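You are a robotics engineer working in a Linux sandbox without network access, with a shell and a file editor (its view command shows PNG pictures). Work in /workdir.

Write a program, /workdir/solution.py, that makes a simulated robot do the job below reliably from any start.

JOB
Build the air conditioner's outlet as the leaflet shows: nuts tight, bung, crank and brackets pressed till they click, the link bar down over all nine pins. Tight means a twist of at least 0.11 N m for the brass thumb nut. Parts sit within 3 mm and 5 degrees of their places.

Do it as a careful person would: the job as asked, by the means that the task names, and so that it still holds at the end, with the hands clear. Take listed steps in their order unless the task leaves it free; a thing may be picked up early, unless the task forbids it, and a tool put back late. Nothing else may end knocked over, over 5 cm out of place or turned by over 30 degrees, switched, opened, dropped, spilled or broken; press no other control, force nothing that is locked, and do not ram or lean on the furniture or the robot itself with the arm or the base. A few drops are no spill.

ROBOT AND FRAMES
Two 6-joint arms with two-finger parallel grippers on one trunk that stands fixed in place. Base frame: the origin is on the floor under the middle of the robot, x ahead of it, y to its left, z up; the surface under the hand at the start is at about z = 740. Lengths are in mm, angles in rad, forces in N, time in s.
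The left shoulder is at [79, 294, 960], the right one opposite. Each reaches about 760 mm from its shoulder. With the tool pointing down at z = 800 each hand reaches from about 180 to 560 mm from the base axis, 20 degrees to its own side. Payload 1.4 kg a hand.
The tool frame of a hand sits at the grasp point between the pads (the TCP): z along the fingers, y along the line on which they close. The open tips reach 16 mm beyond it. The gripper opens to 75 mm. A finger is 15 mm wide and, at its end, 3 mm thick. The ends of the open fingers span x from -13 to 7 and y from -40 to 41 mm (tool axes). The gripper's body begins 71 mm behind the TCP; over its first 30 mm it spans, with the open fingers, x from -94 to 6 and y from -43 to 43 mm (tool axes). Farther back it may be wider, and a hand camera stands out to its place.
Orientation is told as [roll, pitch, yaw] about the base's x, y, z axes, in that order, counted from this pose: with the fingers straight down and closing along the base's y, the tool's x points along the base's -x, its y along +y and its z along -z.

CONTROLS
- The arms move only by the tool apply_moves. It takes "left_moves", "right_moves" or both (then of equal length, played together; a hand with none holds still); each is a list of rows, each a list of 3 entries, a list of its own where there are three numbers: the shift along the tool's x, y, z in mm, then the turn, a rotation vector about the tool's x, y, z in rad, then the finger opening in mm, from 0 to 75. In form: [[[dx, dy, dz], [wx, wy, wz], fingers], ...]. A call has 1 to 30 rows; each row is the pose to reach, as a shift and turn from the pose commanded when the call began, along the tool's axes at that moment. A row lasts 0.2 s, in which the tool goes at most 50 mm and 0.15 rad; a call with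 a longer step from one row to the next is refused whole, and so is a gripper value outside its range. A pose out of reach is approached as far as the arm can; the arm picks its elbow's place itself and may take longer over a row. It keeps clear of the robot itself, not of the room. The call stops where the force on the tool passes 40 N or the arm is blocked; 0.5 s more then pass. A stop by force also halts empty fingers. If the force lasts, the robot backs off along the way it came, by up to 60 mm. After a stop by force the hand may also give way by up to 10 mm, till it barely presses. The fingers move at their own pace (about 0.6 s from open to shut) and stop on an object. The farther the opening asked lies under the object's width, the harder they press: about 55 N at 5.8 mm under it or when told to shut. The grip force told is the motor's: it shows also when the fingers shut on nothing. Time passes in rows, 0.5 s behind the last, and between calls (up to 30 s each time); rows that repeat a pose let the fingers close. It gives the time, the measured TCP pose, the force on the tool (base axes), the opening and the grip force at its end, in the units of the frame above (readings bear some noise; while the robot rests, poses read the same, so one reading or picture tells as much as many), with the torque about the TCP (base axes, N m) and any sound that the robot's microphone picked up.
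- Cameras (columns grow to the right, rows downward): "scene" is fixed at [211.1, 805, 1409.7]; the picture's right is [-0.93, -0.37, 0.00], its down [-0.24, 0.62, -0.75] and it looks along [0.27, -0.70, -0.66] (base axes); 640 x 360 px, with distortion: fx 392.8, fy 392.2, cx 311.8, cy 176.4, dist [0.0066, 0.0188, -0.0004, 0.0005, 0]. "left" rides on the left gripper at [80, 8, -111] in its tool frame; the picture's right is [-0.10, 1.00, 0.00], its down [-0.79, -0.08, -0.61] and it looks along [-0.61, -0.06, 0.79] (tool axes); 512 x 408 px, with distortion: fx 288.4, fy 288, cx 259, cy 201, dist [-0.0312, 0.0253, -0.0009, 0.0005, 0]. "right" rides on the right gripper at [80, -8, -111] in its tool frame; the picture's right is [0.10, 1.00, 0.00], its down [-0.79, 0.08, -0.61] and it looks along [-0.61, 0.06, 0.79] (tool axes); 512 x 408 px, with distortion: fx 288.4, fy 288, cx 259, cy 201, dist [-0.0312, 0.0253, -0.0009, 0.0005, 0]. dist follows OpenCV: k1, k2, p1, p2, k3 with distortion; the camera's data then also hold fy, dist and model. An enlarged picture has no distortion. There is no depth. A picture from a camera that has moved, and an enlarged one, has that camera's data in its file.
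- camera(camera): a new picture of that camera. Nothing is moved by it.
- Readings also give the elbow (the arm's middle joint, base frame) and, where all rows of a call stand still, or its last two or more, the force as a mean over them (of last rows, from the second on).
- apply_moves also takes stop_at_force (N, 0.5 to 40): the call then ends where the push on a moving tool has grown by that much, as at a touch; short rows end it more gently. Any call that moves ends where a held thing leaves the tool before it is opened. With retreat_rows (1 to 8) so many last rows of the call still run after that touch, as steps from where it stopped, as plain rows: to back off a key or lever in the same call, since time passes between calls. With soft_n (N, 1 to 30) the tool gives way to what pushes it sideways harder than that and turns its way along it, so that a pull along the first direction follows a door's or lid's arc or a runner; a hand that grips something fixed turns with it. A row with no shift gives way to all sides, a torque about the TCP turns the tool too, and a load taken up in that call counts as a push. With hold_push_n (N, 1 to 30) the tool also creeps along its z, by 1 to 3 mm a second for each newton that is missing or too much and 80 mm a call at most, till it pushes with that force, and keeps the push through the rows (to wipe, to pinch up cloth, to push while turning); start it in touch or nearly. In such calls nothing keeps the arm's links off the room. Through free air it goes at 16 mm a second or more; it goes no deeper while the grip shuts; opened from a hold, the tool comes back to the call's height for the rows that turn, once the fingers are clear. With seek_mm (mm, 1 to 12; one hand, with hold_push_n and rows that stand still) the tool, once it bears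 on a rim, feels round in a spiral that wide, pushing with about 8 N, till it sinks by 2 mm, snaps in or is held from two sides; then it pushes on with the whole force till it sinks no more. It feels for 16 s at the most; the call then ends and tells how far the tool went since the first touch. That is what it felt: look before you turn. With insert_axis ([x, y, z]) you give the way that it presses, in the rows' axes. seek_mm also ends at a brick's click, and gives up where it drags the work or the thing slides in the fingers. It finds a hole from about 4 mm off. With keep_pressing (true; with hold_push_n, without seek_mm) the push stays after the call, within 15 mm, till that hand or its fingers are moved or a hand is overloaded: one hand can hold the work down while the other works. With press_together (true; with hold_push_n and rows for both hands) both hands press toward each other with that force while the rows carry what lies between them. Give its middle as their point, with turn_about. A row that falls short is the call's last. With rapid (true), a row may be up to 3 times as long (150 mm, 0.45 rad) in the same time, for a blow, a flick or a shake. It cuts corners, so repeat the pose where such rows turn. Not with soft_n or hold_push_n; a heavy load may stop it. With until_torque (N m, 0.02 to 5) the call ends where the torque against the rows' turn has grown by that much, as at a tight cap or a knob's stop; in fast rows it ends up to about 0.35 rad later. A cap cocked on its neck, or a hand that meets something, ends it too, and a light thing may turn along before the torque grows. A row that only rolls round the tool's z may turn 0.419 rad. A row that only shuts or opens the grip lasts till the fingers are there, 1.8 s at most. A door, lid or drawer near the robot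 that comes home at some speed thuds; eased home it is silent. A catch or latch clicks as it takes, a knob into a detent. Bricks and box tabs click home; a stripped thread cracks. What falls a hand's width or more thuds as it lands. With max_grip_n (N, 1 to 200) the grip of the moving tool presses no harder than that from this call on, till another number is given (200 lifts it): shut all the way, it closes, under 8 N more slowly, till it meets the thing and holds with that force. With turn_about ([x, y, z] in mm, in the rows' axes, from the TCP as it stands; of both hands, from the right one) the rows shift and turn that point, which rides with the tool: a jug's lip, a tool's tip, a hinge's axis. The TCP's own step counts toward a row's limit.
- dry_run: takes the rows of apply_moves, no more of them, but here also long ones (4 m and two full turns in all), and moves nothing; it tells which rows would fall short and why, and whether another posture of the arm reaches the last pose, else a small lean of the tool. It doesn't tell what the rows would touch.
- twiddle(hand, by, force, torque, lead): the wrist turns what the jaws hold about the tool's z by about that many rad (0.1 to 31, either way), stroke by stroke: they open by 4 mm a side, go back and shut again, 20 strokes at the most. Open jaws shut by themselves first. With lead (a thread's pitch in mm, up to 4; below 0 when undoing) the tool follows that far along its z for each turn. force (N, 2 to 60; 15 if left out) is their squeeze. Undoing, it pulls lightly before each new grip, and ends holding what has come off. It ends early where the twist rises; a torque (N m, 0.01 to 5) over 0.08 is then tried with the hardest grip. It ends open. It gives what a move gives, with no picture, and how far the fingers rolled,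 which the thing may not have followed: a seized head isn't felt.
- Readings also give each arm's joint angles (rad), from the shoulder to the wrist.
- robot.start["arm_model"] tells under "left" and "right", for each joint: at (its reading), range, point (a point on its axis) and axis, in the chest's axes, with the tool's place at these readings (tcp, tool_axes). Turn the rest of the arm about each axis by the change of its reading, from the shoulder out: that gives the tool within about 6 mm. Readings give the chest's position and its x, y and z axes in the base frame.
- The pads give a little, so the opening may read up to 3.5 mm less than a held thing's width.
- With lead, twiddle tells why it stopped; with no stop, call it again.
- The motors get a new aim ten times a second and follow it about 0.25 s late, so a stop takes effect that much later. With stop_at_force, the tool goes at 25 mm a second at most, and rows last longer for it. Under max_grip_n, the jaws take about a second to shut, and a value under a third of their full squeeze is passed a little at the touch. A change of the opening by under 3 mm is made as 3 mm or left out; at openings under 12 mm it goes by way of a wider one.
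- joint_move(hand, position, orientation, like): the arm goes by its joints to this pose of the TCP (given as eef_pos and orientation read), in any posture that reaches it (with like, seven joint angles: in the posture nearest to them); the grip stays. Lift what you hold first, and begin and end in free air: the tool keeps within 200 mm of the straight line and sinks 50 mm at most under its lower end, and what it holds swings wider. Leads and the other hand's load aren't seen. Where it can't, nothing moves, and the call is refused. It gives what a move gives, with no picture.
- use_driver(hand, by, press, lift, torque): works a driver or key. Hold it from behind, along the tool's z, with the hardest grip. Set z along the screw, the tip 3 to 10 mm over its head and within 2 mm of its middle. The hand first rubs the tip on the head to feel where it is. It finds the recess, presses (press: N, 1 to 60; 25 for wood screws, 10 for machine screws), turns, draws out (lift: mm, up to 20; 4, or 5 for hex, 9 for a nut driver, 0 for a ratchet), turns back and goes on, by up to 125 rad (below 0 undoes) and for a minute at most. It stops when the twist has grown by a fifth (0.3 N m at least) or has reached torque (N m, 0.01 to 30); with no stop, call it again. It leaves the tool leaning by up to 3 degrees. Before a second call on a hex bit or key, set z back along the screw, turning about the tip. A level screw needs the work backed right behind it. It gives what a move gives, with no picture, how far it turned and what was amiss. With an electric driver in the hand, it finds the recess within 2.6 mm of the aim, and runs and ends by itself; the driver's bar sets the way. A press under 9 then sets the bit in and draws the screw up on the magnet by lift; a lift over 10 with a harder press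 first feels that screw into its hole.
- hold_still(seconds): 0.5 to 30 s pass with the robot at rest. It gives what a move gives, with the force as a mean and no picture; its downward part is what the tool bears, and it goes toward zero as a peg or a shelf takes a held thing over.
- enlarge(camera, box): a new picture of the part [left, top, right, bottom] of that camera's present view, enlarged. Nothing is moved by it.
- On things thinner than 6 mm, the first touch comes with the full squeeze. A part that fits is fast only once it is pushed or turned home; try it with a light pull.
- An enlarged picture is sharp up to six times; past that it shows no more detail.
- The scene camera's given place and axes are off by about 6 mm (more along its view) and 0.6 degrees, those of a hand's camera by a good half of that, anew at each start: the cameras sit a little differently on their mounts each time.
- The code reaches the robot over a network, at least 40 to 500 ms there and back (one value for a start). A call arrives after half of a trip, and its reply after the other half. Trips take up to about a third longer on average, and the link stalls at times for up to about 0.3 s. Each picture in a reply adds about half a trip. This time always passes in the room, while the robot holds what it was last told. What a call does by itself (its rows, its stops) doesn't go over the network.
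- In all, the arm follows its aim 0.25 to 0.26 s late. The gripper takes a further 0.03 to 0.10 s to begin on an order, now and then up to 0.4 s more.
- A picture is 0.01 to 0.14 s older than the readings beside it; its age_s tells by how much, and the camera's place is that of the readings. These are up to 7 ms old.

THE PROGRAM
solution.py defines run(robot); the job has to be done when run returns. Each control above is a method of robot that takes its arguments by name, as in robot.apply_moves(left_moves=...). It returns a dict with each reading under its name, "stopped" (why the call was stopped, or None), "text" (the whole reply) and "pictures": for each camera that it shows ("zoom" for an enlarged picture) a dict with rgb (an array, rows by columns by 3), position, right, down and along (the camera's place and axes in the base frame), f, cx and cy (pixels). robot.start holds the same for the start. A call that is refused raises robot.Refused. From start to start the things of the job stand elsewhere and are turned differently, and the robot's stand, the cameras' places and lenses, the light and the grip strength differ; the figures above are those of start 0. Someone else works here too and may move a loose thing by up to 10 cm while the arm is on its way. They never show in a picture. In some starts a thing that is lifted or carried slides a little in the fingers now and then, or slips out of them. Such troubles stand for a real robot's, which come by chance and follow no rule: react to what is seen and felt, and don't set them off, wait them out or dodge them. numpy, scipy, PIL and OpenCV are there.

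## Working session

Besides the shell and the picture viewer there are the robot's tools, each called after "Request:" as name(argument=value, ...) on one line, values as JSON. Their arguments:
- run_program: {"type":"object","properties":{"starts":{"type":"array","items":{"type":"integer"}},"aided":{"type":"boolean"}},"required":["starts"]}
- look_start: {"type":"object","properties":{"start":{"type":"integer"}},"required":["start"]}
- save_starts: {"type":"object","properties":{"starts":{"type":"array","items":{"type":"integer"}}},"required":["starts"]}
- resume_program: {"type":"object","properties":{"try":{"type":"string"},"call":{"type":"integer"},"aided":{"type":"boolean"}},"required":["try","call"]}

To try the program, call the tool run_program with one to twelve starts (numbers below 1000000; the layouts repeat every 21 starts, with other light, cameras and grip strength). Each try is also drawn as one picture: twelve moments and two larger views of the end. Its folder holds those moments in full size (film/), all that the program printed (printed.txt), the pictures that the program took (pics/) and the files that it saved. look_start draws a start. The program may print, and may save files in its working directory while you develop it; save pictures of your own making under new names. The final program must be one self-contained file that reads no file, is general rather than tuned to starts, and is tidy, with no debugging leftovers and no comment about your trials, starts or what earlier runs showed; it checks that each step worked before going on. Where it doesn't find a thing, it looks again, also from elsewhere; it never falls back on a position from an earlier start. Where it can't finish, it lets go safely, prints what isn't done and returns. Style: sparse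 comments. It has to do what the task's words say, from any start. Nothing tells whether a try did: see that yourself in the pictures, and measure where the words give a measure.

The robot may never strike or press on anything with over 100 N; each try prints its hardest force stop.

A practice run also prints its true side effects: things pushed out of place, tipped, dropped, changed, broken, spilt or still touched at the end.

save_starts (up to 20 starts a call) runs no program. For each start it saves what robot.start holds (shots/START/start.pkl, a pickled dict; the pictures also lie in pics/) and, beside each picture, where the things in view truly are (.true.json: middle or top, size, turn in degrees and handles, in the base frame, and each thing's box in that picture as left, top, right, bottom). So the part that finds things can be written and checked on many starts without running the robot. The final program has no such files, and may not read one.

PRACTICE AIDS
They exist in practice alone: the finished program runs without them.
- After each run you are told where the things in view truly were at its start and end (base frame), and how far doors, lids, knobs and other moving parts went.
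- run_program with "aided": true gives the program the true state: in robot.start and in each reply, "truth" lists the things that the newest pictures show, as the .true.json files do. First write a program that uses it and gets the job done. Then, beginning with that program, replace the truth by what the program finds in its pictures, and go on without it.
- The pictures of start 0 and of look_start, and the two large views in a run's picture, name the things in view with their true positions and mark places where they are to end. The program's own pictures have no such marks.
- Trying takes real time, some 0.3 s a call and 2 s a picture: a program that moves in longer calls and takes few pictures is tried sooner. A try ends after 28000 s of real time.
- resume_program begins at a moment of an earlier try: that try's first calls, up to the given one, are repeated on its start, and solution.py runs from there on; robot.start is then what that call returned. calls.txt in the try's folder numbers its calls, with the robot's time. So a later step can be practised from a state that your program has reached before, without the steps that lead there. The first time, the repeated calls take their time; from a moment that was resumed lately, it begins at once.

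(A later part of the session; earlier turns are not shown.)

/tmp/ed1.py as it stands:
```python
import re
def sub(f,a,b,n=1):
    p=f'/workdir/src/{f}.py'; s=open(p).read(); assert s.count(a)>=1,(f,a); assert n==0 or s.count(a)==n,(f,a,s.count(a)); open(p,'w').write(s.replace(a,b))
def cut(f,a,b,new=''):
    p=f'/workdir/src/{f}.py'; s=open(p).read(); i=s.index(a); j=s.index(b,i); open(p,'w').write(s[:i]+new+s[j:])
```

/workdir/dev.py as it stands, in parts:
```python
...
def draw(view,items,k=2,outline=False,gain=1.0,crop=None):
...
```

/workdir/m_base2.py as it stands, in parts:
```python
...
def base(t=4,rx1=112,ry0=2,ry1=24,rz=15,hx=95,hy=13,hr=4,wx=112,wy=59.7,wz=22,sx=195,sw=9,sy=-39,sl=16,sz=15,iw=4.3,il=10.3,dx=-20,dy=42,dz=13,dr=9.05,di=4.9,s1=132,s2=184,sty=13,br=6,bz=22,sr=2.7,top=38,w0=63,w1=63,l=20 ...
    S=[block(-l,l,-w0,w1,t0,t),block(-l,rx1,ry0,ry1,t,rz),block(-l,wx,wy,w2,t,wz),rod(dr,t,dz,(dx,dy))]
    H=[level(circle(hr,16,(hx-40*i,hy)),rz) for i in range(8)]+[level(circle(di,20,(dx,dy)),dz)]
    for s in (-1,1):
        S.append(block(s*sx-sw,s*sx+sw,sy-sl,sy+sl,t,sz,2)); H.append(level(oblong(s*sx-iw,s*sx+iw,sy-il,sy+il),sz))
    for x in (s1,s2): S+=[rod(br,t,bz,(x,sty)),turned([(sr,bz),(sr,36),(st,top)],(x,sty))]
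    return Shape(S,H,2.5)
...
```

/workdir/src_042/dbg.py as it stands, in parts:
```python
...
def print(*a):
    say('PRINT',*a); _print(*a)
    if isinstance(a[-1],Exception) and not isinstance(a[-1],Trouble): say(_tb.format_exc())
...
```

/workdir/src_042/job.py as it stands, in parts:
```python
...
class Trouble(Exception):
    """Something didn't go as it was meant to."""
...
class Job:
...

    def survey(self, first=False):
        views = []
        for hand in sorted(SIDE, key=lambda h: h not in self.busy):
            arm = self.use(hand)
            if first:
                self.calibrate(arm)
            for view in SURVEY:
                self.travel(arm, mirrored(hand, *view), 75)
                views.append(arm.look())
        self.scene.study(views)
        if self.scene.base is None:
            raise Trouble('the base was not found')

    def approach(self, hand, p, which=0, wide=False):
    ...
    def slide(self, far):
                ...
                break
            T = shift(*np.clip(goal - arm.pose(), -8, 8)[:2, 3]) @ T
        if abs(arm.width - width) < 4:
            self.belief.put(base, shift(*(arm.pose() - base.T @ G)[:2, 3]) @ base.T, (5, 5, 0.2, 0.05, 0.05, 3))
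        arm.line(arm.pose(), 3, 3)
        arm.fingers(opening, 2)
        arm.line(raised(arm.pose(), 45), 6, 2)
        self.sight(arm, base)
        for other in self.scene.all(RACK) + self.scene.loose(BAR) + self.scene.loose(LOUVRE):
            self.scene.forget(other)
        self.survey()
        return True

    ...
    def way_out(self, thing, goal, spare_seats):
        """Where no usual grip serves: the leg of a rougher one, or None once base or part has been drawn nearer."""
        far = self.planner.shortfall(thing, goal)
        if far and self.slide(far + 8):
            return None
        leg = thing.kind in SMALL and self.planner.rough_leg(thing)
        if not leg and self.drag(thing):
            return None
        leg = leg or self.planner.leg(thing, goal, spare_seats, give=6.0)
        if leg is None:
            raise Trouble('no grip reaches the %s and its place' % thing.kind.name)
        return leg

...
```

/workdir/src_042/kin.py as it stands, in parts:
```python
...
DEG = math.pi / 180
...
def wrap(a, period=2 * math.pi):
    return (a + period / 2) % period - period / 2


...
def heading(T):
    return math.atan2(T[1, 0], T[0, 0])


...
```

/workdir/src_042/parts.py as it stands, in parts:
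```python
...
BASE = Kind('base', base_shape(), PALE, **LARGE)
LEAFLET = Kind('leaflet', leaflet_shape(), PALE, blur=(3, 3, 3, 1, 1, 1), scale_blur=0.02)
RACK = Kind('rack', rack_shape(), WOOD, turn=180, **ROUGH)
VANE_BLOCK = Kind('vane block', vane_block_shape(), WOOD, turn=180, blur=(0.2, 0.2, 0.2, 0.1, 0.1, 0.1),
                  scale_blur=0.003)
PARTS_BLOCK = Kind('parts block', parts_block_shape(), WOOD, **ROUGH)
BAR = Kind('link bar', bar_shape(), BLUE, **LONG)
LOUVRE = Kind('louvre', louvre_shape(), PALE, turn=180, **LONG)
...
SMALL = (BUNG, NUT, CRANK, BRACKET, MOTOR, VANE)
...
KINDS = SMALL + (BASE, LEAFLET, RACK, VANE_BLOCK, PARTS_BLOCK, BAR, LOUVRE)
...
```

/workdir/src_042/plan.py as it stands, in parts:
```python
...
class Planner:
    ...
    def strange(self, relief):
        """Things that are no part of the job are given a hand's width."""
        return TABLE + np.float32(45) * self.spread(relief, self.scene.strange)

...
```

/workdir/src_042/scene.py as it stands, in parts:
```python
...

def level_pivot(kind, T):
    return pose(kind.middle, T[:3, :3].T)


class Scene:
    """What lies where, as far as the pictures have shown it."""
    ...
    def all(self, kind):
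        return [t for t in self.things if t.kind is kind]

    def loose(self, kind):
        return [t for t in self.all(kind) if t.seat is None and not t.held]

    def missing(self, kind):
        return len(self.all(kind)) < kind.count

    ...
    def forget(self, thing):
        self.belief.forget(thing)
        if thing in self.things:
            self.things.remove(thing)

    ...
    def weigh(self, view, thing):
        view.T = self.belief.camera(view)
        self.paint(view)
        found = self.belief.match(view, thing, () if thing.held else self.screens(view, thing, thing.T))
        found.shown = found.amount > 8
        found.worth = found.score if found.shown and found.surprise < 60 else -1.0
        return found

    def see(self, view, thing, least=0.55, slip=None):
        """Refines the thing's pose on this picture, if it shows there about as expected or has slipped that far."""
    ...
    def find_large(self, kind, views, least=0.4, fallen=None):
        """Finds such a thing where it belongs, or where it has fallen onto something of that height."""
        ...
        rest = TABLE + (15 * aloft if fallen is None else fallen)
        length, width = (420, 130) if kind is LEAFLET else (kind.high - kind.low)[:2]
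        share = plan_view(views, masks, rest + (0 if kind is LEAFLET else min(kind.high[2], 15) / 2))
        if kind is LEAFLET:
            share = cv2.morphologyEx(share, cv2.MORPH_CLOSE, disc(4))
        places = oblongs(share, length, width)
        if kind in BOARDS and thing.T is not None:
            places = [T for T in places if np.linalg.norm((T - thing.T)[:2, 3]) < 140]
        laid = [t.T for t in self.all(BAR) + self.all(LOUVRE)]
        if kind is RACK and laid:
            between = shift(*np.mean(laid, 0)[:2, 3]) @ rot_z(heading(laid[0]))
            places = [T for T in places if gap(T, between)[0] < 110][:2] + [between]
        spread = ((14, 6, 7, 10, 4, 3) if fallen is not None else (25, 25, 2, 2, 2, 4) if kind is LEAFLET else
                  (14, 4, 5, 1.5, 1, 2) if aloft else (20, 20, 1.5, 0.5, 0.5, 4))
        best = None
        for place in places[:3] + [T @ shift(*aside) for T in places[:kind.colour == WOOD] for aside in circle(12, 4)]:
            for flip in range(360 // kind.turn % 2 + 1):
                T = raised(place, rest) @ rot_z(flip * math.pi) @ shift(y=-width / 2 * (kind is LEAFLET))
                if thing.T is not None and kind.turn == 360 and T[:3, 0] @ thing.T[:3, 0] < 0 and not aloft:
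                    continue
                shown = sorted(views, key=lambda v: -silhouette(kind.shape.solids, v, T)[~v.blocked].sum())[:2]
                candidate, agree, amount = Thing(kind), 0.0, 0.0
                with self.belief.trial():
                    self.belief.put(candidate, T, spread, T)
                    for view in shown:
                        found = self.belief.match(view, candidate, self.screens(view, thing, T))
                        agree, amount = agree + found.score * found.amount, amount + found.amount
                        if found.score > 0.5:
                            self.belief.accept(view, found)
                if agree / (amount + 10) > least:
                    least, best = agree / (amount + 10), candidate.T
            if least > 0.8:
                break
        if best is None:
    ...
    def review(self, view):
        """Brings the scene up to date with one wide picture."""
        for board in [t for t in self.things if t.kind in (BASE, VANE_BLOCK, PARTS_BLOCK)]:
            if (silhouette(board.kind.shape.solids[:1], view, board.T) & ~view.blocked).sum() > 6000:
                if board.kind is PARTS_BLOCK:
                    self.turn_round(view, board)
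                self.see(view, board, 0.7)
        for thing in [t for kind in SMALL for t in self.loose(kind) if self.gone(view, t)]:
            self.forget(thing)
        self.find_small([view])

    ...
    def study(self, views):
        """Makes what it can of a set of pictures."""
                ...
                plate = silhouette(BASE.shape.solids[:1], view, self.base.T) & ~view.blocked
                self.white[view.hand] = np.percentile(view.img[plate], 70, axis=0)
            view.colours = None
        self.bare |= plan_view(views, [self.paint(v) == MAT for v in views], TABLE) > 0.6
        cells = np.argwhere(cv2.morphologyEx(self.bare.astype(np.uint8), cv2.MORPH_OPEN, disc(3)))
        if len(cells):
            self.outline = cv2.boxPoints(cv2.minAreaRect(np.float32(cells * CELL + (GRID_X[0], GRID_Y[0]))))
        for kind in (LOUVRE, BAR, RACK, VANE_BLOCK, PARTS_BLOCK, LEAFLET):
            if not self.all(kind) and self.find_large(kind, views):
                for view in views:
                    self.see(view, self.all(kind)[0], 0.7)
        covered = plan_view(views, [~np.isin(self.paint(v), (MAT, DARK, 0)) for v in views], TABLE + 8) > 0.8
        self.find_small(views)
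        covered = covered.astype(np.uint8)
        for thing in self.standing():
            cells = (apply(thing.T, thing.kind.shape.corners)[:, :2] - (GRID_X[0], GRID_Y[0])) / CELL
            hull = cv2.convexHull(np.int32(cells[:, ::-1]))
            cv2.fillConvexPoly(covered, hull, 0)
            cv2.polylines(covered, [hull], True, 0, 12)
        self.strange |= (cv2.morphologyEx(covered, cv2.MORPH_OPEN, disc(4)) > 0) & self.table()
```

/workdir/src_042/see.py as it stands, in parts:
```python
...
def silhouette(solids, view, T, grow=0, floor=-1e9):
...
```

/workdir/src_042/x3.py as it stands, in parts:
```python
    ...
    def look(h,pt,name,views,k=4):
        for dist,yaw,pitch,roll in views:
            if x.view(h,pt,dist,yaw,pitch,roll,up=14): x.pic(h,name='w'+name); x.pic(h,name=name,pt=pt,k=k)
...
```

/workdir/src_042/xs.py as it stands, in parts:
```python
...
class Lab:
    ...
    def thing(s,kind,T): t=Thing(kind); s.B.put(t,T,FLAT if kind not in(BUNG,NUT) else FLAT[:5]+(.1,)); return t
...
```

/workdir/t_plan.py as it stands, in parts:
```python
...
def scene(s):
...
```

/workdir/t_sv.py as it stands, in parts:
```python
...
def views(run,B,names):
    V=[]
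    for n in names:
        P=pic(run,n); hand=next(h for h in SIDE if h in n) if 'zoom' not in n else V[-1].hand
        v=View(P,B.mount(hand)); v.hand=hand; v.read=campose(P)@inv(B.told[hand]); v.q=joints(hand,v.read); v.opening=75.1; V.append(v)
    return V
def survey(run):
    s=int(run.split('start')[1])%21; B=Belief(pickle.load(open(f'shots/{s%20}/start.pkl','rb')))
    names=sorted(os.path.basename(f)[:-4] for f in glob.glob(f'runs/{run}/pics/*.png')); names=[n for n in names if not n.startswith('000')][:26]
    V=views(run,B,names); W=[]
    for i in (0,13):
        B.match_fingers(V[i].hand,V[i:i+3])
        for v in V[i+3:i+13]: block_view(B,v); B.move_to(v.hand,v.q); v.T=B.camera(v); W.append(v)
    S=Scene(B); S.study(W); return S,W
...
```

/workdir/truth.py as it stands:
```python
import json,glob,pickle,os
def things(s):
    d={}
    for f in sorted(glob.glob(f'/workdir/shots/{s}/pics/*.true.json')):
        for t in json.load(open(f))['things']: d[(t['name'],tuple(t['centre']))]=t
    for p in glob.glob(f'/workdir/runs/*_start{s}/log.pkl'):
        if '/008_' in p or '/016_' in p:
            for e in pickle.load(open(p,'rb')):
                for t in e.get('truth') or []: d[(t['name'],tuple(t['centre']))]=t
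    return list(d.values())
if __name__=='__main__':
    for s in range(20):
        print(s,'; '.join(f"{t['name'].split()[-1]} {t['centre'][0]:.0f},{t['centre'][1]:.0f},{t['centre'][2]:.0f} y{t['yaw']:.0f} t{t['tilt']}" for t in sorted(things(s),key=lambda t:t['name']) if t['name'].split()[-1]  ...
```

```bash
cd /workdir && cat src/belief.py; cat t_sv.py | head -50; cat dev.py | head -40; ls runs/042_start131/pics | head -8; cat /tmp/pic.py
```

```text
# ---------------------------------------------------------------- where the hands and things truly are

LINK_MASS = (1.0, 1.0, 0.4, 0.35, 0.9)
LINK_CENTRE = ((0, 0, 132), (-50, 0, 120), (0, 0, 60), (0, 0, 20), (15, 0, 70))
JOINT_AXIS = (2, 1, 1, 1, 0, 2)


def joint_lines(hand, q):
    F = frames(hand, q)
    return F, np.array([f[:3, 3] for f in F[:6]]), np.array([f[:3, k] for f, k in zip(F, JOINT_AXIS)])


def weight_torque(hand, q):
    F, points, axes = joint_lines(hand, q)
    torque = np.zeros(6)
    for i, (mass, centre) in enumerate(zip(LINK_MASS, LINK_CENTRE)):
        arm = apply(F[i + 1], centre) - points[:i + 2]
        torque[:i + 2] += 9.81e-3 * mass * (arm[:, 0] * axes[:i + 2, 1] - arm[:, 1] * axes[:i + 2, 0])
    return torque


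def about(point, x):
    """A small motion x, given in the room's axes about point."""
    return pose(point) @ exp(x) @ pose(-point)


def carried(R, origin, p):
    """How p moves with a small motion that is given in the axes R about origin."""
    return np.block([[R, np.cross(R.T, p - origin).T], [np.zeros((3, 3)), R]])


class Belief:
    """One Kalman filter over the joints' errors, the camera mounts and the poses of the things.

    A joint's error is an offset, a sag under weight, a once-a-turn ripple and a local rest that
    fades as the arm moves on; the arm's foot may be off as well."""

    SIZE = 42
    LOCAL, ROOT, MOUNT = slice(24, 30), slice(30, 36), slice(36, 42)
    LOCAL_SPREAD, KEEP = vec(0.08, 0.07, 0.09, 0.15, 0.15, 0.15) * DEG, vec(0.88, 0.96, 0.97, 0.96, 0.93, 0.93)
    MEAN = np.concatenate([vec(0, 0.4, -0.3, 1, 0, 0) * DEG, vec(0, 0.02, 0.1, 0.3, 0.75, 0.2) * DEG, np.zeros(18),
                           vec(0, 0, 0.5, 0, -0.65, 0) * MM_DEG, np.zeros(6)])
    SPREAD = np.concatenate([vec(0.35, 0.2, 0.2, 2, 1.3, 2.3) * DEG, vec(0, 0.02, 0.03, 0.08, 0.2, 0.8) * DEG,
                             np.full(12, 0.12 * DEG), LOCAL_SPREAD, vec(12, 10, 2, 0.15, 0.15, 0.3) * MM_DEG,
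                             vec(3.5, 2.5, 4, 0.3, 0.3, 0.3) * MM_DEG])

    def __init__(self, start):
        self.told = {hand: inv(read_pose(hand, start)) @ camera_pose(start['pictures'][hand]) for hand in SIDE}
        self.first = {hand: i * self.SIZE for i, hand in enumerate(SIDE)}
        self.x = np.concatenate([self.MEAN, self.MEAN, np.zeros(len(SMALL))])
        self.P = np.diag(np.concatenate([self.SPREAD, self.SPREAD, np.full(len(SMALL), 0.01)]) ** 2)
        self.q = {hand: read_joints(hand, start) for hand in SIDE}
        self.things = []
        for hand, q in self.q.items():
            T = forward(hand, q)
            J = self.hand_motion(hand, q, T[:3, 3])[:3]
            J[:, self.part(hand, self.MOUNT)] = 0
            S, noise = J @ self.P @ J.T, np.eye(3) * 4.0 ** 2
            self.learn(J, S + noise, T[:3, 3] - (T @ self.error(hand, q))[:3, 3], 0)

    def part(self, hand, which=slice(0, SIZE)):
        return slice(self.first[hand] + which.start, self.first[hand] + which.stop)

    def fade(self, hand, q):
        return math.exp(-np.linalg.norm(q - self.q[hand]) / 0.6)

    def terms(self, hand, q):
        return np.array([np.ones(6), weight_torque(hand, q), np.sin(q), np.cos(q), np.full(6, self.fade(hand, q))])

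    def flex(self, hand):
        """How far the links bend about each joint, per N m."""
        return np.maximum(self.x[self.part(hand, slice(6, 12))], 0)

    def error(self, hand, q):
        """The true tool pose in the axes of the pose that is read."""
        x = self.x[self.part(hand)]
        dq = (self.terms(hand, q) * x[:30].reshape(5, 6)).sum(0)
        return inv(forward(hand, q)) @ about(root(hand), x[self.ROOT]) @ forward(hand, q + dq)

    def mount(self, hand):
        return exp(self.x[self.part(hand, self.MOUNT)]) @ self.told[hand]

    def camera(self, view):
        return view.read @ self.error(view.hand, view.q) @ self.mount(view.hand)

    def move_to(self, hand, q):
        keep = self.fade(hand, q) * self.KEEP
        k = self.part(hand, self.LOCAL)
        self.x[k] *= keep
        self.P[k] *= keep[:, None]
        self.P[:, k] *= keep
        self.P[k, k] += np.diag(self.LOCAL_SPREAD ** 2) * (1 - keep ** 2)
        self.q[hand] = q

    def slot(self, thing):
        i = len(self.x) + 6 * self.things.index(thing)
        return slice(i, i + 6)

    def put(self, thing, T, spread, axes=None, on=None):
        """Forgets what was known of the thing's pose; with on, the new one is known from that thing's."""
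        if thing not in self.things:
            self.things.append(thing)
            self.P = np.pad(self.P, (0, 6))
        k, F = self.slot(thing), np.eye(len(self.P))
        F[k] = 0
        if on:
            F[k, self.slot(on)] = carried(np.eye(3), on.T[:3, 3], T[:3, 3])
        self.P = F @ self.P @ F.T
        thing.T = T
        self.loosen(thing, spread, axes=axes)

    def forget(self, thing):
        if thing in self.things:
            self.P = np.delete(np.delete(self.P, self.slot(thing), 0), self.slot(thing), 1)
            self.things.remove(thing)

    @contextlib.contextmanager
    def trial(self):
        """What is learnt meanwhile is forgotten afterwards."""
        x, P, things, poses = self.x.copy(), self.P.copy(), list(self.things), [t.T for t in self.things]
        try:
            yield
        finally:
            self.x, self.P, self.things = x, P, things
            for thing, T in zip(things, poses):
                thing.T = T

    def loosen(self, thing, spread, origin=None, axes=None):
        k = self.slot(thing)
        p = thing.T[:3, 3]
        J = carried(np.eye(3) if axes is None else axes[:3, :3], p if origin is None else origin, p)
        self.P[k, k] += J @ np.diag((np.asarray(spread) * MM_DEG) ** 2) @ J.T

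    def reframe(self, thing, hand, q, tool, taken):
        """A held thing's pose is kept in the tool's axes, any other in the room's."""
        self.move_to(hand, q)
        world = thing.T if taken else tool @ thing.T
        J = self.hand_motion(hand, q, world[:3, 3])
        J[:, self.part(hand, self.MOUNT)] = 0
        k, R = self.slot(thing), np.kron(np.eye(2), tool[:3, :3])
        F = np.eye(len(self.P))
        F[k] = R.T @ (F[k] - J) if taken else R @ F[k] + J
        self.P = F @ self.P @ F.T
        thing.T, thing.held = (inv(tool) @ world if taken else world), taken
        self.rescale(thing.kind)

    def rescale(self, kind):
        """How large a small part seems depends on how it is lit and what lies behind it."""
        if kind in SMALL:
            k = 2 * self.SIZE + SMALL.index(kind)
            self.x[k] = self.P[k] = self.P[:, k] = 0
            self.P[k, k] = (0.015 if kind is VANE else 0.01) ** 2

    def hand_motion(self, hand, q, p):
        """How a point p that rides with the camera moves as each unknown changes."""
        F, points, axes = joint_lines(hand, q)
        joint = np.vstack([np.cross(axes, p - points).T, axes.T])
        J = np.zeros((6, len(self.P)))
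        J[:, self.part(hand)] = np.hstack([joint * t for t in self.terms(hand, q)] +
                                          [carried(np.eye(3), root(hand), p), carried(F[6][:3, :3], F[6][:3, 3], p)])
        return J

    def learn(self, J, S, motion, cov):
        K = self.P @ J.T @ np.linalg.inv(S)
        step = K @ motion
        self.P -= K @ (S - cov) @ K.T
        self.P = (self.P + self.P.T) / 2
        self.x += step[:len(self.x)]
        for thing in self.things:
            thing.T = about(thing.T[:3, 3], step[self.slot(thing)]) @ thing.T

    def match(self, view, thing, screens=()):
        """Fits the thing in the picture; the result goes to accept if it is good."""
        if thing.held:
            view.T = self.mount(view.hand)
            J = np.zeros((6, len(self.P)))
            J[:, self.part(view.hand, self.MOUNT)] = -carried(np.eye(3), np.zeros(3), thing.T[:3, 3])
        else:
            view.T = self.camera(view)
            J = -self.hand_motion(view.hand, view.q, thing.T[:3, 3])
        J[:, self.slot(thing)] = np.eye(6)
        T, ray = thing.T, thing.middle() - view.T[:3, 3]
        if thing.kind in SMALL:
            scale = 2 * self.SIZE + SMALL.index(thing.kind)
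            T, J[:3, scale] = pose(ray * self.x[scale]) @ T, ray
        S = J @ self.P @ J.T + np.diag((thing.kind.blur * MM_DEG) ** 2)
        S[:3, :3] += np.outer(ray, ray) * thing.kind.scale_blur ** 2
        pivot = pose(R=thing.T[:3, :3].T)
        tint = None if view.colours is None else view.colours == thing.kind.colour
        found = locate(thing.kind.shape, view, T, S, pivot, tint, dark=thing.kind.dark, screens=screens)
        found.update = J, S, log(inv(T @ pivot) @ found.T @ pivot), found.cov
        found.surprise = found.update[2] @ np.linalg.solve(S, found.update[2])
        view.T = self.camera(view)
        return found

    def accept(self, view, found):
        self.learn(*found.update)
        view.T = self.camera(view)

    def fit_fingers(self, hand, views, deeper):
        """The fingers' worst fit in these pictures, if the camera is first thought to sit that much deeper."""
        J, scores = np.zeros((6, len(self.P))), []
        k = self.part(hand, self.MOUNT)
        J[:, k] = -np.eye(6)
        self.x[k][:3] += deeper * self.told[hand][:3, 2]
        for view in views:
            tips = Shape([s for s in finger_solids(view.opening) if s[0][0, 2] > -40], step=1.5)
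            tips.keep((tips.points[:, 2] > -28) & (np.abs(tips.points[:, 2] + 11.4) > 0.05))
            view.T = self.mount(hand)
            view.blocked[:] = False
            S = J @ self.P @ J.T + np.diag((0.08 * MM_DEG) ** 2)
            found = locate(tips, view, np.eye(4), S, np.eye(4), dark=1, outline=True)
            self.learn(J, S, log(found.T), found.cov)
            scores.append(found.score)
        return min(scores)

    def match_fingers(self, hand, views):
        """Finds the camera's true mount from the fingers in its pictures."""
        scores = {}
        for deeper in (6, 0, 12, -6):
            if max(scores.values(), default=0) < 0.8:
                with self.trial():
                    scores[deeper] = self.fit_fingers(hand, views, deeper)
        best = max(scores, key=scores.get)
        return scores[best] > 0.55 and self.fit_fingers(hand, views, best) > 0
from off import *
import t_scene
def views(run,B,names):
    V=[]
    for n in names:
        P=pic(run,n); hand=next(h for h in SIDE if h in n) if 'zoom' not in n else V[-1].hand
        v=View(P,B.mount(hand)); v.hand=hand; v.read=campose(P)@inv(B.told[hand]); v.q=joints(hand,v.read); v.opening=75.1; V.append(v)
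    return V
def survey(run):
    s=int(run.split('start')[1])%21; B=Belief(pickle.load(open(f'shots/{s%20}/start.pkl','rb')))
    names=sorted(os.path.basename(f)[:-4] for f in glob.glob(f'runs/{run}/pics/*.png')); names=[n for n in names if not n.startswith('000')][:26]
    V=views(run,B,names); W=[]
    for i in (0,13):
        B.match_fingers(V[i].hand,V[i:i+3])
        for v in V[i+3:i+13]: block_view(B,v); B.move_to(v.hand,v.q); v.T=B.camera(v); W.append(v)
    S=Scene(B); S.study(W); return S,W
def one(run):
    t0=time.time(); S,V=survey(run)
    cv2.imwrite(f'v/sv{run}.jpg',t_scene.overlay(S,V))
    return run+' '+' '.join('%s[%d %d %d]%.2f'%(k.name[0]+k.name[-1],*S.all(k)[0].T[:2,3],heading(S.all(k)[0].T)/DEG,S.all(k)[0].worth) for k in (RACK,VANE_BLOCK,PARTS_BLOCK,LEAFLET) if S.all(k))+' '+' '.join(f'MISSING {k.name} {k.count-len(S.all(k))}' for k in KINDS if S.missing(k))
if __name__=='__main__':
    from multiprocessing import Pool
    cv2.setNumThreads(1)
    R=sys.argv[1:] or [r[5:] for r in sorted(glob.glob('runs/02[4-6]_start*')) if not r.endswith('60')]
    for r in Pool(2).imap(one,R): print(r,flush=True)
import pickle,sys,glob,json,os
from mont import mont
for _f in ['kin','see']+[m for m in ['parts','belief','scene','plan'] if os.path.exists(f'/workdir/src/{m}.py')]: exec(open(f'/workdir/src/{_f}.py').read())
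np.set_printoptions(precision=2,suppress=True,linewidth=170)
def campose(P): return pose(P['position'], Rotation.from_matrix(np.array([P['right'],P['down'],P['along']]).T).as_matrix())
def load(run):
    L=pickle.load(open(f'/workdir/runs/{run}/log.pkl','rb'))
    for e in L: e['view']=View(e['pic'],campose(e['pic']))
    return L
def draw(view,items,k=2,outline=False,gain=1.0,crop=None):
    im=view.img.clip(0,255).astype(np.uint8)[:,:,::-1]
    if gain!=1: im=(255*(im/255.)**(1/gain)).astype(np.uint8)
    im=cv2.resize(im,None,fx=k,fy=k,interpolation=cv2.INTER_CUBIC)
    for i,(s,T) in enumerate(items):
        _,uv,n,_,c=edge_points(s,view,T,outline)
        for p in uv: cv2.circle(im,tuple(np.round(((p+.5)*k-.5)*8).astype(int)),6,[(0,0,255),(0,255,0),(255,0,255),(0,255,255)][i%4],-1,cv2.LINE_AA,3)
    if crop is not None: im=im[int(crop[1]*k):int(crop[3]*k),int(crop[0]*k):int(crop[2]*k)]
    return im
def grid(view,box=None,k=3,step=10,gain=1.0):
    if box is None: box=(0,0,view.w,view.h)
    im=view.img.clip(0,255).astype(np.uint8)[box[1]:box[3],box[0]:box[2],::-1]
    if gain!=1: im=(255*(im/255.)**(1/gain)).astype(np.uint8)
    im=cv2.resize(im,None,fx=k,fy=k,interpolation=cv2.INTER_CUBIC)
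    for x in range(-(-box[0]//step)*step,box[2],step):
        for y in range(-(-box[1]//step)*step,box[3],step):
            p=(int((x-box[0]+.5)*k),int((y-box[1]+.5)*k)); big=x%(5*step)==0 and y%(5*step)==0
            cv2.circle(im,p,2 if big else 1,(0,0,255),-1)
            if big: cv2.putText(im,f'{x},{y}',(p[0]+3,p[1]-3),0,0.4,(0,255,255),1)
    return im
def ortho(view,T,x0,x1,y0,y1,k=4,step=10,gain=1.0):
    xs,ys=np.meshgrid(np.arange(x0,x1,1/k),np.arange(y1,y0,-1/k))
    im=sample(view.img.clip(0,255).astype(np.uint8),view.project(apply(T,np.stack([xs,ys,0*xs],-1))))[:,:,::-1].copy()
    if gain!=1: im=(255*(im/255.)**(1/gain)).astype(np.uint8)
    for x in range(-(-x0//step)*step,x1,step):
        for y in range(-(-y0//step)*step,y1,step):
            p=(int((x-x0)*k),int((y1-y)*k)); big=x%(5*step)==0 and y%(5*step)==0
            cv2.circle(im,p,2 if big else 1,(0,0,255),-1)
            if big: cv2.putText(im,f'{x},{y}',(p[0]+3,p[1]-3),0,0.4,(0,200,255),1)
    return im
def gripmask(L):
000_left.json
000_left.png
000_right.json
000_right.png
000_scene.json
000_scene.png
005_left.json
005_left.png
import glob,re,sys,os
def raw(run,n):
    f=sorted(glob.glob(f'/workdir/runs/{run}/pics/*.png'),key=lambda p:int(os.path.basename(p).split('_')[0]))
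    return f[n+2]
if __name__=='__main__': print(*[raw(sys.argv[1],int(n)) for n in sys.argv[2:]])
```

```bash
cd /workdir && cat off.py | head -40; cat > t_pb.py <<'E'
from t_sv import *
import t_sv
f0=Scene.find_large
def fl(S,kind,views,least=.4,fallen=None):
    if kind is not PARTS_BLOCK: return f0(S,kind,views,least,fallen)
    m0=S.belief.match; ims=[]
    def m(view,thing,screens=()):
        T=thing.T; r=m0(view,thing,screens)
        print('  view',views.index(view),'from',T[:3,3],'%.0f'%(heading(T)/DEG),'->',r.T[:3,3],'%.1f'%(heading(r.T)/DEG),'score %.2f amount %.0f surprise %.0f'%(r.score,r.amount,r.surprise))
        if len(ims)<2: ims.append(draw(view,[(kind.shape,r.T)],1))
        return r
    S.belief.match=m; r=f0(S,kind,views,least,fallen); del S.belief.match
    IM.append(np.hstack(ims))
    print('result',r.T[:3,3],r.worth)
    for i,v in enumerate(views):
        f=S.weigh(v,r)
        if f.amount>5: print('   all',i,'%.2f/%d'%(f.score,f.amount),f.T[:3,3],'%.1f'%(heading(f.T)/DEG), silhouette(kind.shape.solids,v,r.T)[~v.blocked].sum())
    return r
Scene.find_large=fl; IM=[]
for run in sys.argv[1:]:
    print(run); S,V=survey(run); print('final',S.all(PARTS_BLOCK)[0].T[:3,3])
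cv2.imwrite('v/a.jpg',np.vstack(IM))
E
python t_pb.py 042_start131 042_start137
```

```text
from dev import *
from truth import things
import time
def prep(run):
    L=load(run); told={}
    for e in L:
        h=e['hand']; v=e['view']; v.hand=h
        if h not in told: told[h]=inv(read_pose(h,e['read']))@campose(e['pic'])
        v.read=campose(e['pic'])@inv(told[h]); v.q=read_joints(h,e['read']); v.opening=e['read'][h+'_opening']
    return L
def startof(run): return pickle.load(open('/workdir/shots/%s/start.pkl'%run.split('start')[1],'rb'))
def block_view(B,v):
    v.T=B.mount(v.hand); v.blocked=silhouette(gripper_solids(v.opening),v,np.eye(4),3)
def calibrated(run):
    L=prep(run); B=Belief(startof(run))
    for h in SIDE: B.match_fingers(h,[e['view'] for e in L if e['hand']==h and e['name'] in('g75','gz75','gz20')])
    tr=[t for t in L[0]['truth'] if t['name']=='air outlet base'][0]; base=Thing(BASE); B.put(base,pose(tr['centre'][:2]+[740])@rot_z(tr['yaw']*DEG),(1,1,.2,.05,.05,1))
    V=[e['view'] for e in L if e['name'] in('base','survey')]
    for v in V:
        block_view(B,v); B.move_to(v.hand,v.q); f=B.match(v,base)
        if f.amount>10 and f.score>.5: B.accept(v,f)
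    for v in V: v.T=B.camera(v)
    return B,base,V,L
def mosaic(V,z=745,x0=150,x1=850,y0=-560,y1=640,k=1):
    ys,xs=np.meshgrid(np.arange(y1,y0,-1/k),np.arange(x1,x0,-1/k)); P=np.stack([xs,ys,0*xs+z],-1)
    best=np.zeros(xs.shape); im=np.zeros(xs.shape+(3,),np.uint8)
    for v in V:
        uv=v.project(P); r=v.T[:3,3]-P; w=(r[...,2]/np.linalg.norm(r,axis=2))*v.free(uv)*(apply(inv(v.T),P)[...,2]>30)
        m=w>best; im[m]=sample(v.img.clip(0,255).astype(np.uint8),uv)[m]; best=np.maximum(best,w)
    return im[:,:,::-1].copy()
if __name__=='__main__':
    mont([mosaic(calibrated(r)[2]) for r in sys.argv[1:]],1,'v/a.png')
def pic(run,name):
    P=json.load(open(f'/workdir/runs/{run}/pics/{name}.json')); P['rgb']=cv2.imread(f'/workdir/runs/{run}/pics/{name}.png')[:,:,::-1]; return P
def runof(s): return f'008_start{s}' if s<10 else f'016_start{s}'
042_start131
  view 13 from [ 400. -248.  740.] 0 -> [ 397.66 -245.48  740.61] 0.4 score 1.00 amount 116 surprise 0
  view 12 from [ 397.69 -245.52  740.19] 0 -> [ 397.91 -245.55  740.85] 0.4 score 0.95 amount 105 surprise 0
  view 13 from [ 400. -248.  740.] 180 -> [ 397.69 -245.49  740.69] -179.6 score 0.75 amount 119 surprise 0
  view 12 from [ 397.72 -245.53  740.21] -180 -> [ 397.96 -245.61  740.97] -179.6 score 0.81 amount 89 surprise 0
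result [ 397.81 -245.48  740.  ] 0.9332255423803951
   all 0 0.75/27 [ 398.75 -263.61  740.02] 0.3 2678
   all 1 0.73/74 [ 398.1  -245.14  741.31] 0.4 7506
   all 2 0.91/26 [ 397.24 -245.56  740.56] 0.4 2089
   all 4 1.00/19 [ 398.25 -244.94  740.54] 0.5 1340
   all 10 1.00/90 [ 397.78 -245.52  740.35] 0.4 14088
   all 12 0.95/106 [ 397.96 -245.47  740.68] 0.4 19879
   all 13 1.00/116 [ 397.65 -245.48  740.61] 0.4 26606
   all 14 1.00/112 [ 397.91 -245.95  740.86] 0.3 19252
   all 15 1.00/62 [ 398.19 -245.41  740.16] 0.2 16061
   all 16 0.90/39 [ 399.25 -247.25  740.66] 0.4 4884
   all 17 0.99/51 [ 398.82 -249.32  740.  ] 0.2 11142
   all 18 1.00/69 [ 398.43 -248.27  740.74] 0.3 14947
   all 19 1.00/57 [ 399.26 -248.16  741.25] 0.4 14471
final [ 398.95 -263.82  740.02]
042_start137
  view 13 from [ 400. -248.  740.] 0 -> [ 398.7  -247.02  741.57] 0.2 score 1.00 amount 108 surprise 0
  view 14 from [ 398.78 -247.08  740.46] 0 -> [ 398.82 -247.96  741.62] 0.2 score 1.00 amount 109 surprise 2
  view 13 from [ 400. -248.  740.] 180 -> [ 398.58 -247.01  741.52] -179.8 score 0.73 amount 107 surprise 0
  view 14 from [ 398.66 -247.07  740.45] -180 -> [ 398.85 -247.98  741.75] -179.8 score 0.78 amount 121 surprise 2
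result [ 398.97 -247.48  740.  ] 0.955964712932499
   all 0 0.76/28 [ 400.4  -263.34  740.02] 0.0 2869
   all 1 0.76/73 [ 398.81 -245.61  741.11] 0.1 7370
   all 2 0.86/31 [ 398.42 -247.7   740.35] 0.4 2672
   all 4 0.98/25 [ 398.24 -248.03  740.47] 0.2 1761
   all 10 1.00/83 [ 398.97 -246.42  741.14] 0.2 11902
   all 12 1.00/99 [ 399.38 -246.95  741.5 ] 0.3 18035
   all 13 1.00/108 [ 398.66 -247.02  741.54] 0.2 22567
   all 14 1.00/108 [ 398.84 -247.97  741.61] 0.2 18462
   all 15 1.00/57 [ 399.97 -246.22  740.08] 0.3 12537
   all 16 0.76/21 [ 401.31 -245.43  739.99] 0.2 1870
   all 17 1.00/35 [ 398.97 -249.26  739.95] -0.4 6773
   all 18 1.00/64 [ 400.59 -248.3   740.87] -0.1 13727
   all 19 0.91/52 [ 398.75 -248.86  739.73] 0.1 10712
final [ 399.93 -264.68  740.04]
```

View /workdir/v/a.jpg

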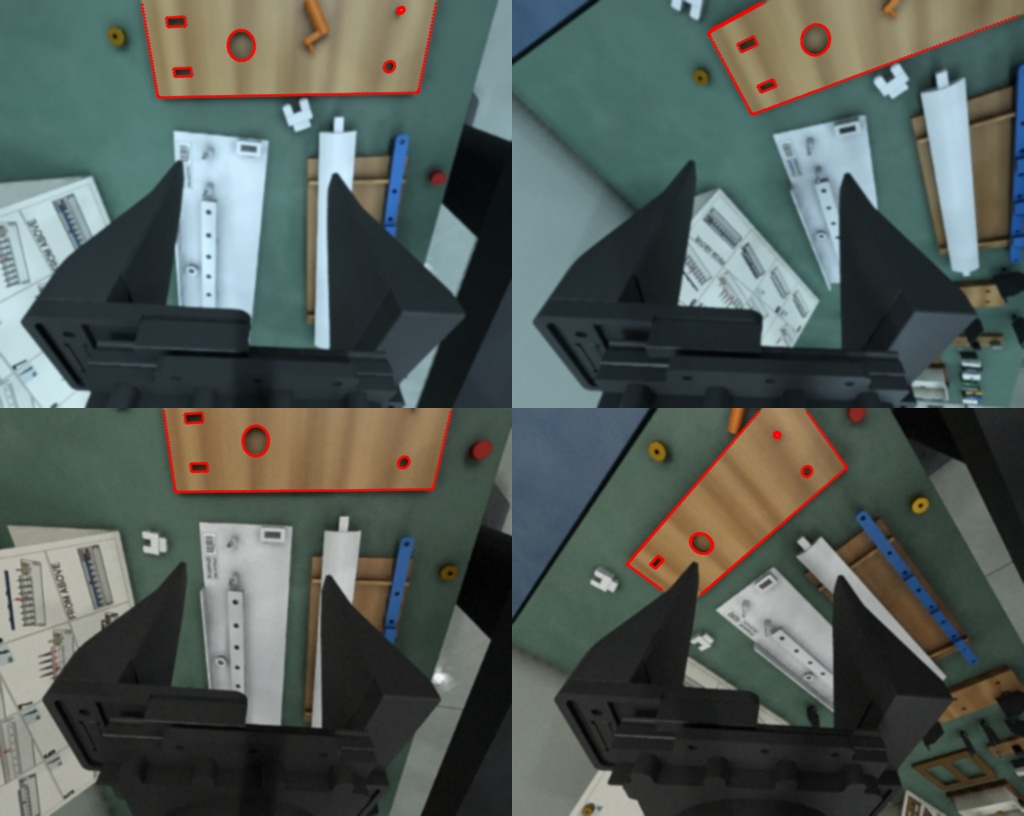

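```bash
cd /workdir && python - <<'E'
exec(open('/tmp/ed1.py').read())
sub('scene','''def level_pivot(kind, T):''','''def best_first(views, kind, T):
    """The pictures, in the order of how much they show of such a thing."""
    return sorted(views, key=lambda v: -silhouette(kind.shape.solids, v, T)[~v.blocked].sum())


def level_pivot(kind, T):''')
sub('scene','''                shown = sorted(views, key=lambda v: -silhouette(kind.shape.solids, v, T)[~v.blocked].sum())[:2]
''','')
sub('scene','''                    for view in shown:
''','''                    for view in best_first(views, kind, T)[:2]:
''')
sub('scene','''        laid = [t.T for t in self.all(BAR) + self.all(LOUVRE)]''','''        laid = [t.T for t in self.loose(BAR) + self.loose(LOUVRE)]''')
sub('scene','''            if not self.all(kind) and self.find_large(kind, views):
                for view in views:
                    self.see(view, self.all(kind)[0], 0.7)
''','''            thing = self.missing(kind) and self.find_large(kind, views)
            for view in best_first(views, kind, thing.T) if thing else ():
                self.see(view, thing, 0.7)
''')
sub('scene','''                self.see(view, board, 0.7)
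        for thing in [t for kind in SMALL''','''                if not self.see(view, board, 0.7).good and board.kind is not BASE:
                    self.see(view, board, 0.85, (15, 15, 0, 0, 0, 3))
        for thing in [t for kind in SMALL''')
sub('scene','self.strange |= (cv2','self.strange = (cv2')
sub('job','''    def survey(self, first=False):
        views = []
''','''    def survey(self, first=False, doubted=()):
        """Looks all over the table; the loose things of the doubted kinds are found anew."""
        views = []
''')
sub('job','''                views.append(arm.look())
        self.scene.study(views)
''','''                views.append(arm.look())
        for thing in [t for kind in doubted for t in self.scene.loose(kind)]:
            self.scene.forget(thing)
        self.scene.study(views)
''')
sub('job','''        for other in self.scene.all(RACK) + self.scene.loose(BAR) + self.scene.loose(LOUVRE):
            self.scene.forget(other)
        self.survey()
''','''        self.survey(doubted=(RACK, BAR, LOUVRE))
''')
sub('job','''        if leg is None:
            raise Trouble('no grip reaches the %s and its place' % thing.kind.name)''','''        if leg is None:
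            self.survey(doubted=(RACK, VANE_BLOCK, PARTS_BLOCK))
            raise Trouble('no grip reaches the %s and its place' % thing.kind.name)''')
E
grep -n 'right_way' src/*.py | grep -v dbg
cat > t_sv2.py <<'E'
from t_sv import *
def one(run):
    S,V=survey(run); s=int(run.split('start')[1])
    return '%02d %s '%(s%21,run)+' '.join('%s[%d %d %d]%.2f'%(k.name[0]+k.name[-1],*(S.all(k)[0].T[:2,3]-S.base.T[:2,3]),wrap(heading(S.all(k)[0].T)/DEG+45,k.turn)-45,S.all(k)[0].worth) for k in (LOUVRE,BAR,RACK,VANE_BLOCK,PARTS_BLOCK,LEAFLET) if S.all(k))+' '+' '.join(f'MISSING {k.name} {k.count-len(S.all(k))}' for k in KINDS if S.missing(k))+' strange %d'%S.strange.sum()
if __name__=='__main__':
    from multiprocessing import Pool
    cv2.setNumThreads(1)
    for r in Pool(2).imap(one,sys.argv[1:]): print(r,flush=True)
E
R=$(ls -d runs/04[02]_start* runs/038_start1* | sed 's/runs.//'); (time python t_sv2.py $R > /tmp/sv2.txt 2>&1) 2>&1 | grep real; sort /tmp/sv2.txt
```

```text
src/scene.py:75:        self.mistaken, self.right_way = [], 0.0
src/scene.py:462:        self.right_way += score - self.weigh(view, board).score
src/scene.py:463:        if self.right_way < -0.1:
src/scene.py:464:            self.right_way = -self.right_way
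Still running in the background as job /tmp/bash_jobs.1000/d1a748170163 (pid 23178).
```

```bash
cd /workdir; cat /tmp/bash_jobs.1000/d1a748170163/rc 2>/dev/null; sort /tmp/sv2.txt | cut -c1-260; cat /tmp/bash_jobs.1000/d1a748170163/stderr | tail
```

```text
00 040_start126 le[-140 13 -93]0.95 lr[-213 18 -93]0.89 rk[-167 15 -93]0.91 vk[-63 288 2]0.81 pk[-61 -285 1]0.89 lt[155 -109 -89]0.92  strange 3100
01 040_start127 le[-119 9 -87]0.94 lr[-192 5 -87]0.87 rk[-146 8 -87]0.82 vk[-76 300 0]0.83 pk[-86 -284 0]0.91 lt[185 -32 -91]0.94  strange 2678
02 038_start128 le[-173 10 -99]0.93 lr[-245 22 -99]0.76 rk[-199 15 -99]0.92 vk[-142 280 0]0.82 pk[-141 -306 0]0.85 lt[91 40 -91]0.94  strange 2994
03 038_start108 le[-136 -9 -90]0.93 lr[-208 -8 -90]0.87 rk[-163 -9 -90]0.86 vk[-74 280 0]0.86 pk[-65 -299 0]0.96 lt[185 -31 -88]0.87  strange 4550
03 040_start129 le[-136 -9 -90]0.93 lr[-209 -9 -90]0.87 rk[-163 -9 -90]0.88 vk[-75 280 0]0.86 pk[-64 -299 0]0.96 lt[185 -30 -87]0.87  strange 4044
04 038_start109 le[-131 -10 -85]0.94 lr[-204 -16 -85]0.84 rk[-158 -13 -85]0.88 vk[-84 303 3]0.82 pk[-98 -285 0]0.85 lt[167 -19 -92]0.86  strange 4921
04 040_start130 le[-131 -11 -85]0.94 lr[-204 -17 -85]0.81 rk[-158 -13 -85]0.89 vk[-85 303 4]0.82 pk[-98 -286 0]0.85 lt[167 -19 -92]0.86  strange 4271
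05 038_start110 le[-175 -27 -87]0.90 lr[-248 -30 -87]0.84 rk[-202 -28 -87]0.81 vk[-102 281 0]0.78 pk[-99 -306 0]0.92 lt[154 65 -84]0.90  strange 2904
05 042_start131 le[-174 -26 -87]0.90 lr[-247 -29 -87]0.79 rk[-202 -27 -87]0.80 vk[-100 282 0]0.78 pk[-99 -305 0]0.93 lt[154 65 -84]0.89  strange 3226
06 038_start111 le[-141 43 -88]0.93 lr[-214 42 -88]0.83 rk[-168 43 -88]0.86 vk[-55 316 0]0.95 pk[-67 -287 5]0.91 lt[200 39 -94]0.91  strange 3511
06 042_start132 le[-140 45 -89]0.93 lr[-213 43 -89]0.83 rk[-167 44 -89]0.82 vk[-52 316 0]0.95 pk[-70 -287 5]0.83 lt[200 36 -94]0.91  strange 3429
07 038_start112 le[-128 -5 -89]0.93 lr[-201 -5 -89]0.86 rk[-155 -5 -89]0.82 vk[-69 285 0]0.79 pk[-67 -303 0]0.93 lt[173 129 -97]0.93  strange 4443
07 042_start133 le[-128 -5 -89]0.93 lr[-201 -5 -89]0.86 rk[-155 -4 -89]0.82 vk[-69 285 0]0.83 pk[-67 -302 0]0.93 lt[173 128 -97]0.93  strange 4703
08 038_start113 le[-132 19 -89]0.93 lr[-205 18 -89]0.74 rk[-159 19 -89]0.76 vk[-74 309 0]0.86 pk[-70 -277 0]0.94 lt[154 75 -89]0.94  strange 2405
08 042_start134 le[-132 19 -89]0.92 lr[-205 19 -89]0.89 rk[-160 19 -89]0.80 vk[-74 310 0]0.85 pk[-70 -277 0]0.94 lt[154 75 -89]0.94  strange 2562
09 038_start114 le[-150 -46 -92]0.93 lr[-221 -21 87]0.82 rk[-177 -46 -92]0.86 vk[-59 278 -1]0.75 pk[-75 -323 0]0.87 lt[185 18 -99]0.93  strange 3341
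09 042_start135 le[-149 -47 -92]0.93 lr[-223 -44 -92]0.84 rk[-176 -46 -92]0.84 vk[-59 278 -1]0.74 pk[-74 -323 0]0.86 lt[185 19 -99]0.93  strange 3792
10 038_start115 le[-124 -6 -87]0.91 lr[-197 -10 -87]0.89 rk[-151 -7 -87]0.83 vk[-70 279 0]0.87 pk[-92 -308 5]0.75 lt[168 49 -90]0.92  strange 4375
10 042_start136 le[-125 -6 -87]0.90 lr[-197 -10 -87]0.94 rk[-152 -8 -87]0.87 vk[-71 278 0]0.88 pk[-91 -308 5]0.73 lt[168 49 -90]0.91  strange 4457
11 038_start116 le[-132 -15 -89]0.91 lr[-205 -16 -89]0.89 rk[-159 -16 -89]0.79 vk[-99 280 1]0.76 pk[-69 -298 0]0.96 lt[186 18 -91]0.94  strange 2960
11 042_start137 le[-132 -15 -89]0.91 lr[-205 -17 -89]0.88 rk[-159 -16 -89]0.79 vk[-99 279 1]0.76 pk[-69 -298 0]0.96 lt[186 18 -91]0.94  strange 3066
12 038_start117 le[-141 -21 -93]0.92 lr[-214 -16 -93]0.89 rk[-168 -19 -93]0.93 vk[-139 271 0]0.87 pk[-139 -315 0]0.90 lt[91 0 -91]0.93  strange 2853
13 040_start118 le[-118 35 -90]0.94 lr[-191 35 -90]0.83 rk[-145 35 -90]0.86 vk[-54 306 0]0.87 pk[-54 -282 0]0.94 lt[187 57 -95]0.91  strange 3525
14 040_start119 le[-136 0 -90]0.93 lr[-209 0 -90]0.86 rk[-163 0 -90]0.85 vk[-42 279 2]0.82 pk[-16 -285 -1]0.81 lt[178 4 -91]0.94  strange 3084
15 040_start120 le[-120 0 -92]0.94 lr[-193 2 -92]0.92 rk[-148 0 -91]0.83 vk[-107 282 -2]0.84 pk[-76 -296 0]0.86 lt[161 58 -98]0.92  strange 3721
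16 040_start121 le[-126 0 -90]0.95 lr[-199 0 -90]0.87 rk[-153 0 -90]0.89 vk[-67 271 0]0.79 pk[-66 -316 0]0.96 lt[163 -83 -92]0.91  strange 3417
17 040_start122 le[-126 -2 -87]0.93 lr[-199 -6 -87]0.95 rk[-153 -3 -87]0.92 vk[-69 276 -1]0.90 pk[-72 -297 0]0.87 lt[165 -67 -89]0.93  strange 3007
18 040_start123 le[-136 1 -90]0.94 lr[-209 1 -90]0.80 rk[-163 1 -90]0.82 vk[-57 276 -4]0.79 pk[-73 -290 -2]0.88 lt[158 35 -87]0.93  strange 2619
19 040_start124 le[-132 -4 -89]0.94 lr[-205 -5 -89]0.88 rk[-159 -4 -89]0.89 vk[-84 290 1]0.82 pk[-72 -278 0]0.95 lt[180 -3 -89]0.92  strange 3540
20 040_start125 le[-127 9 -92]0.93 lr[-200 12 -92]0.91 rk[-154 10 -92]0.93 vk[-76 290 0]0.88 pk[-80 -278 -1]0.91 lt[166 -11 -86]0.94  strange 3690
```

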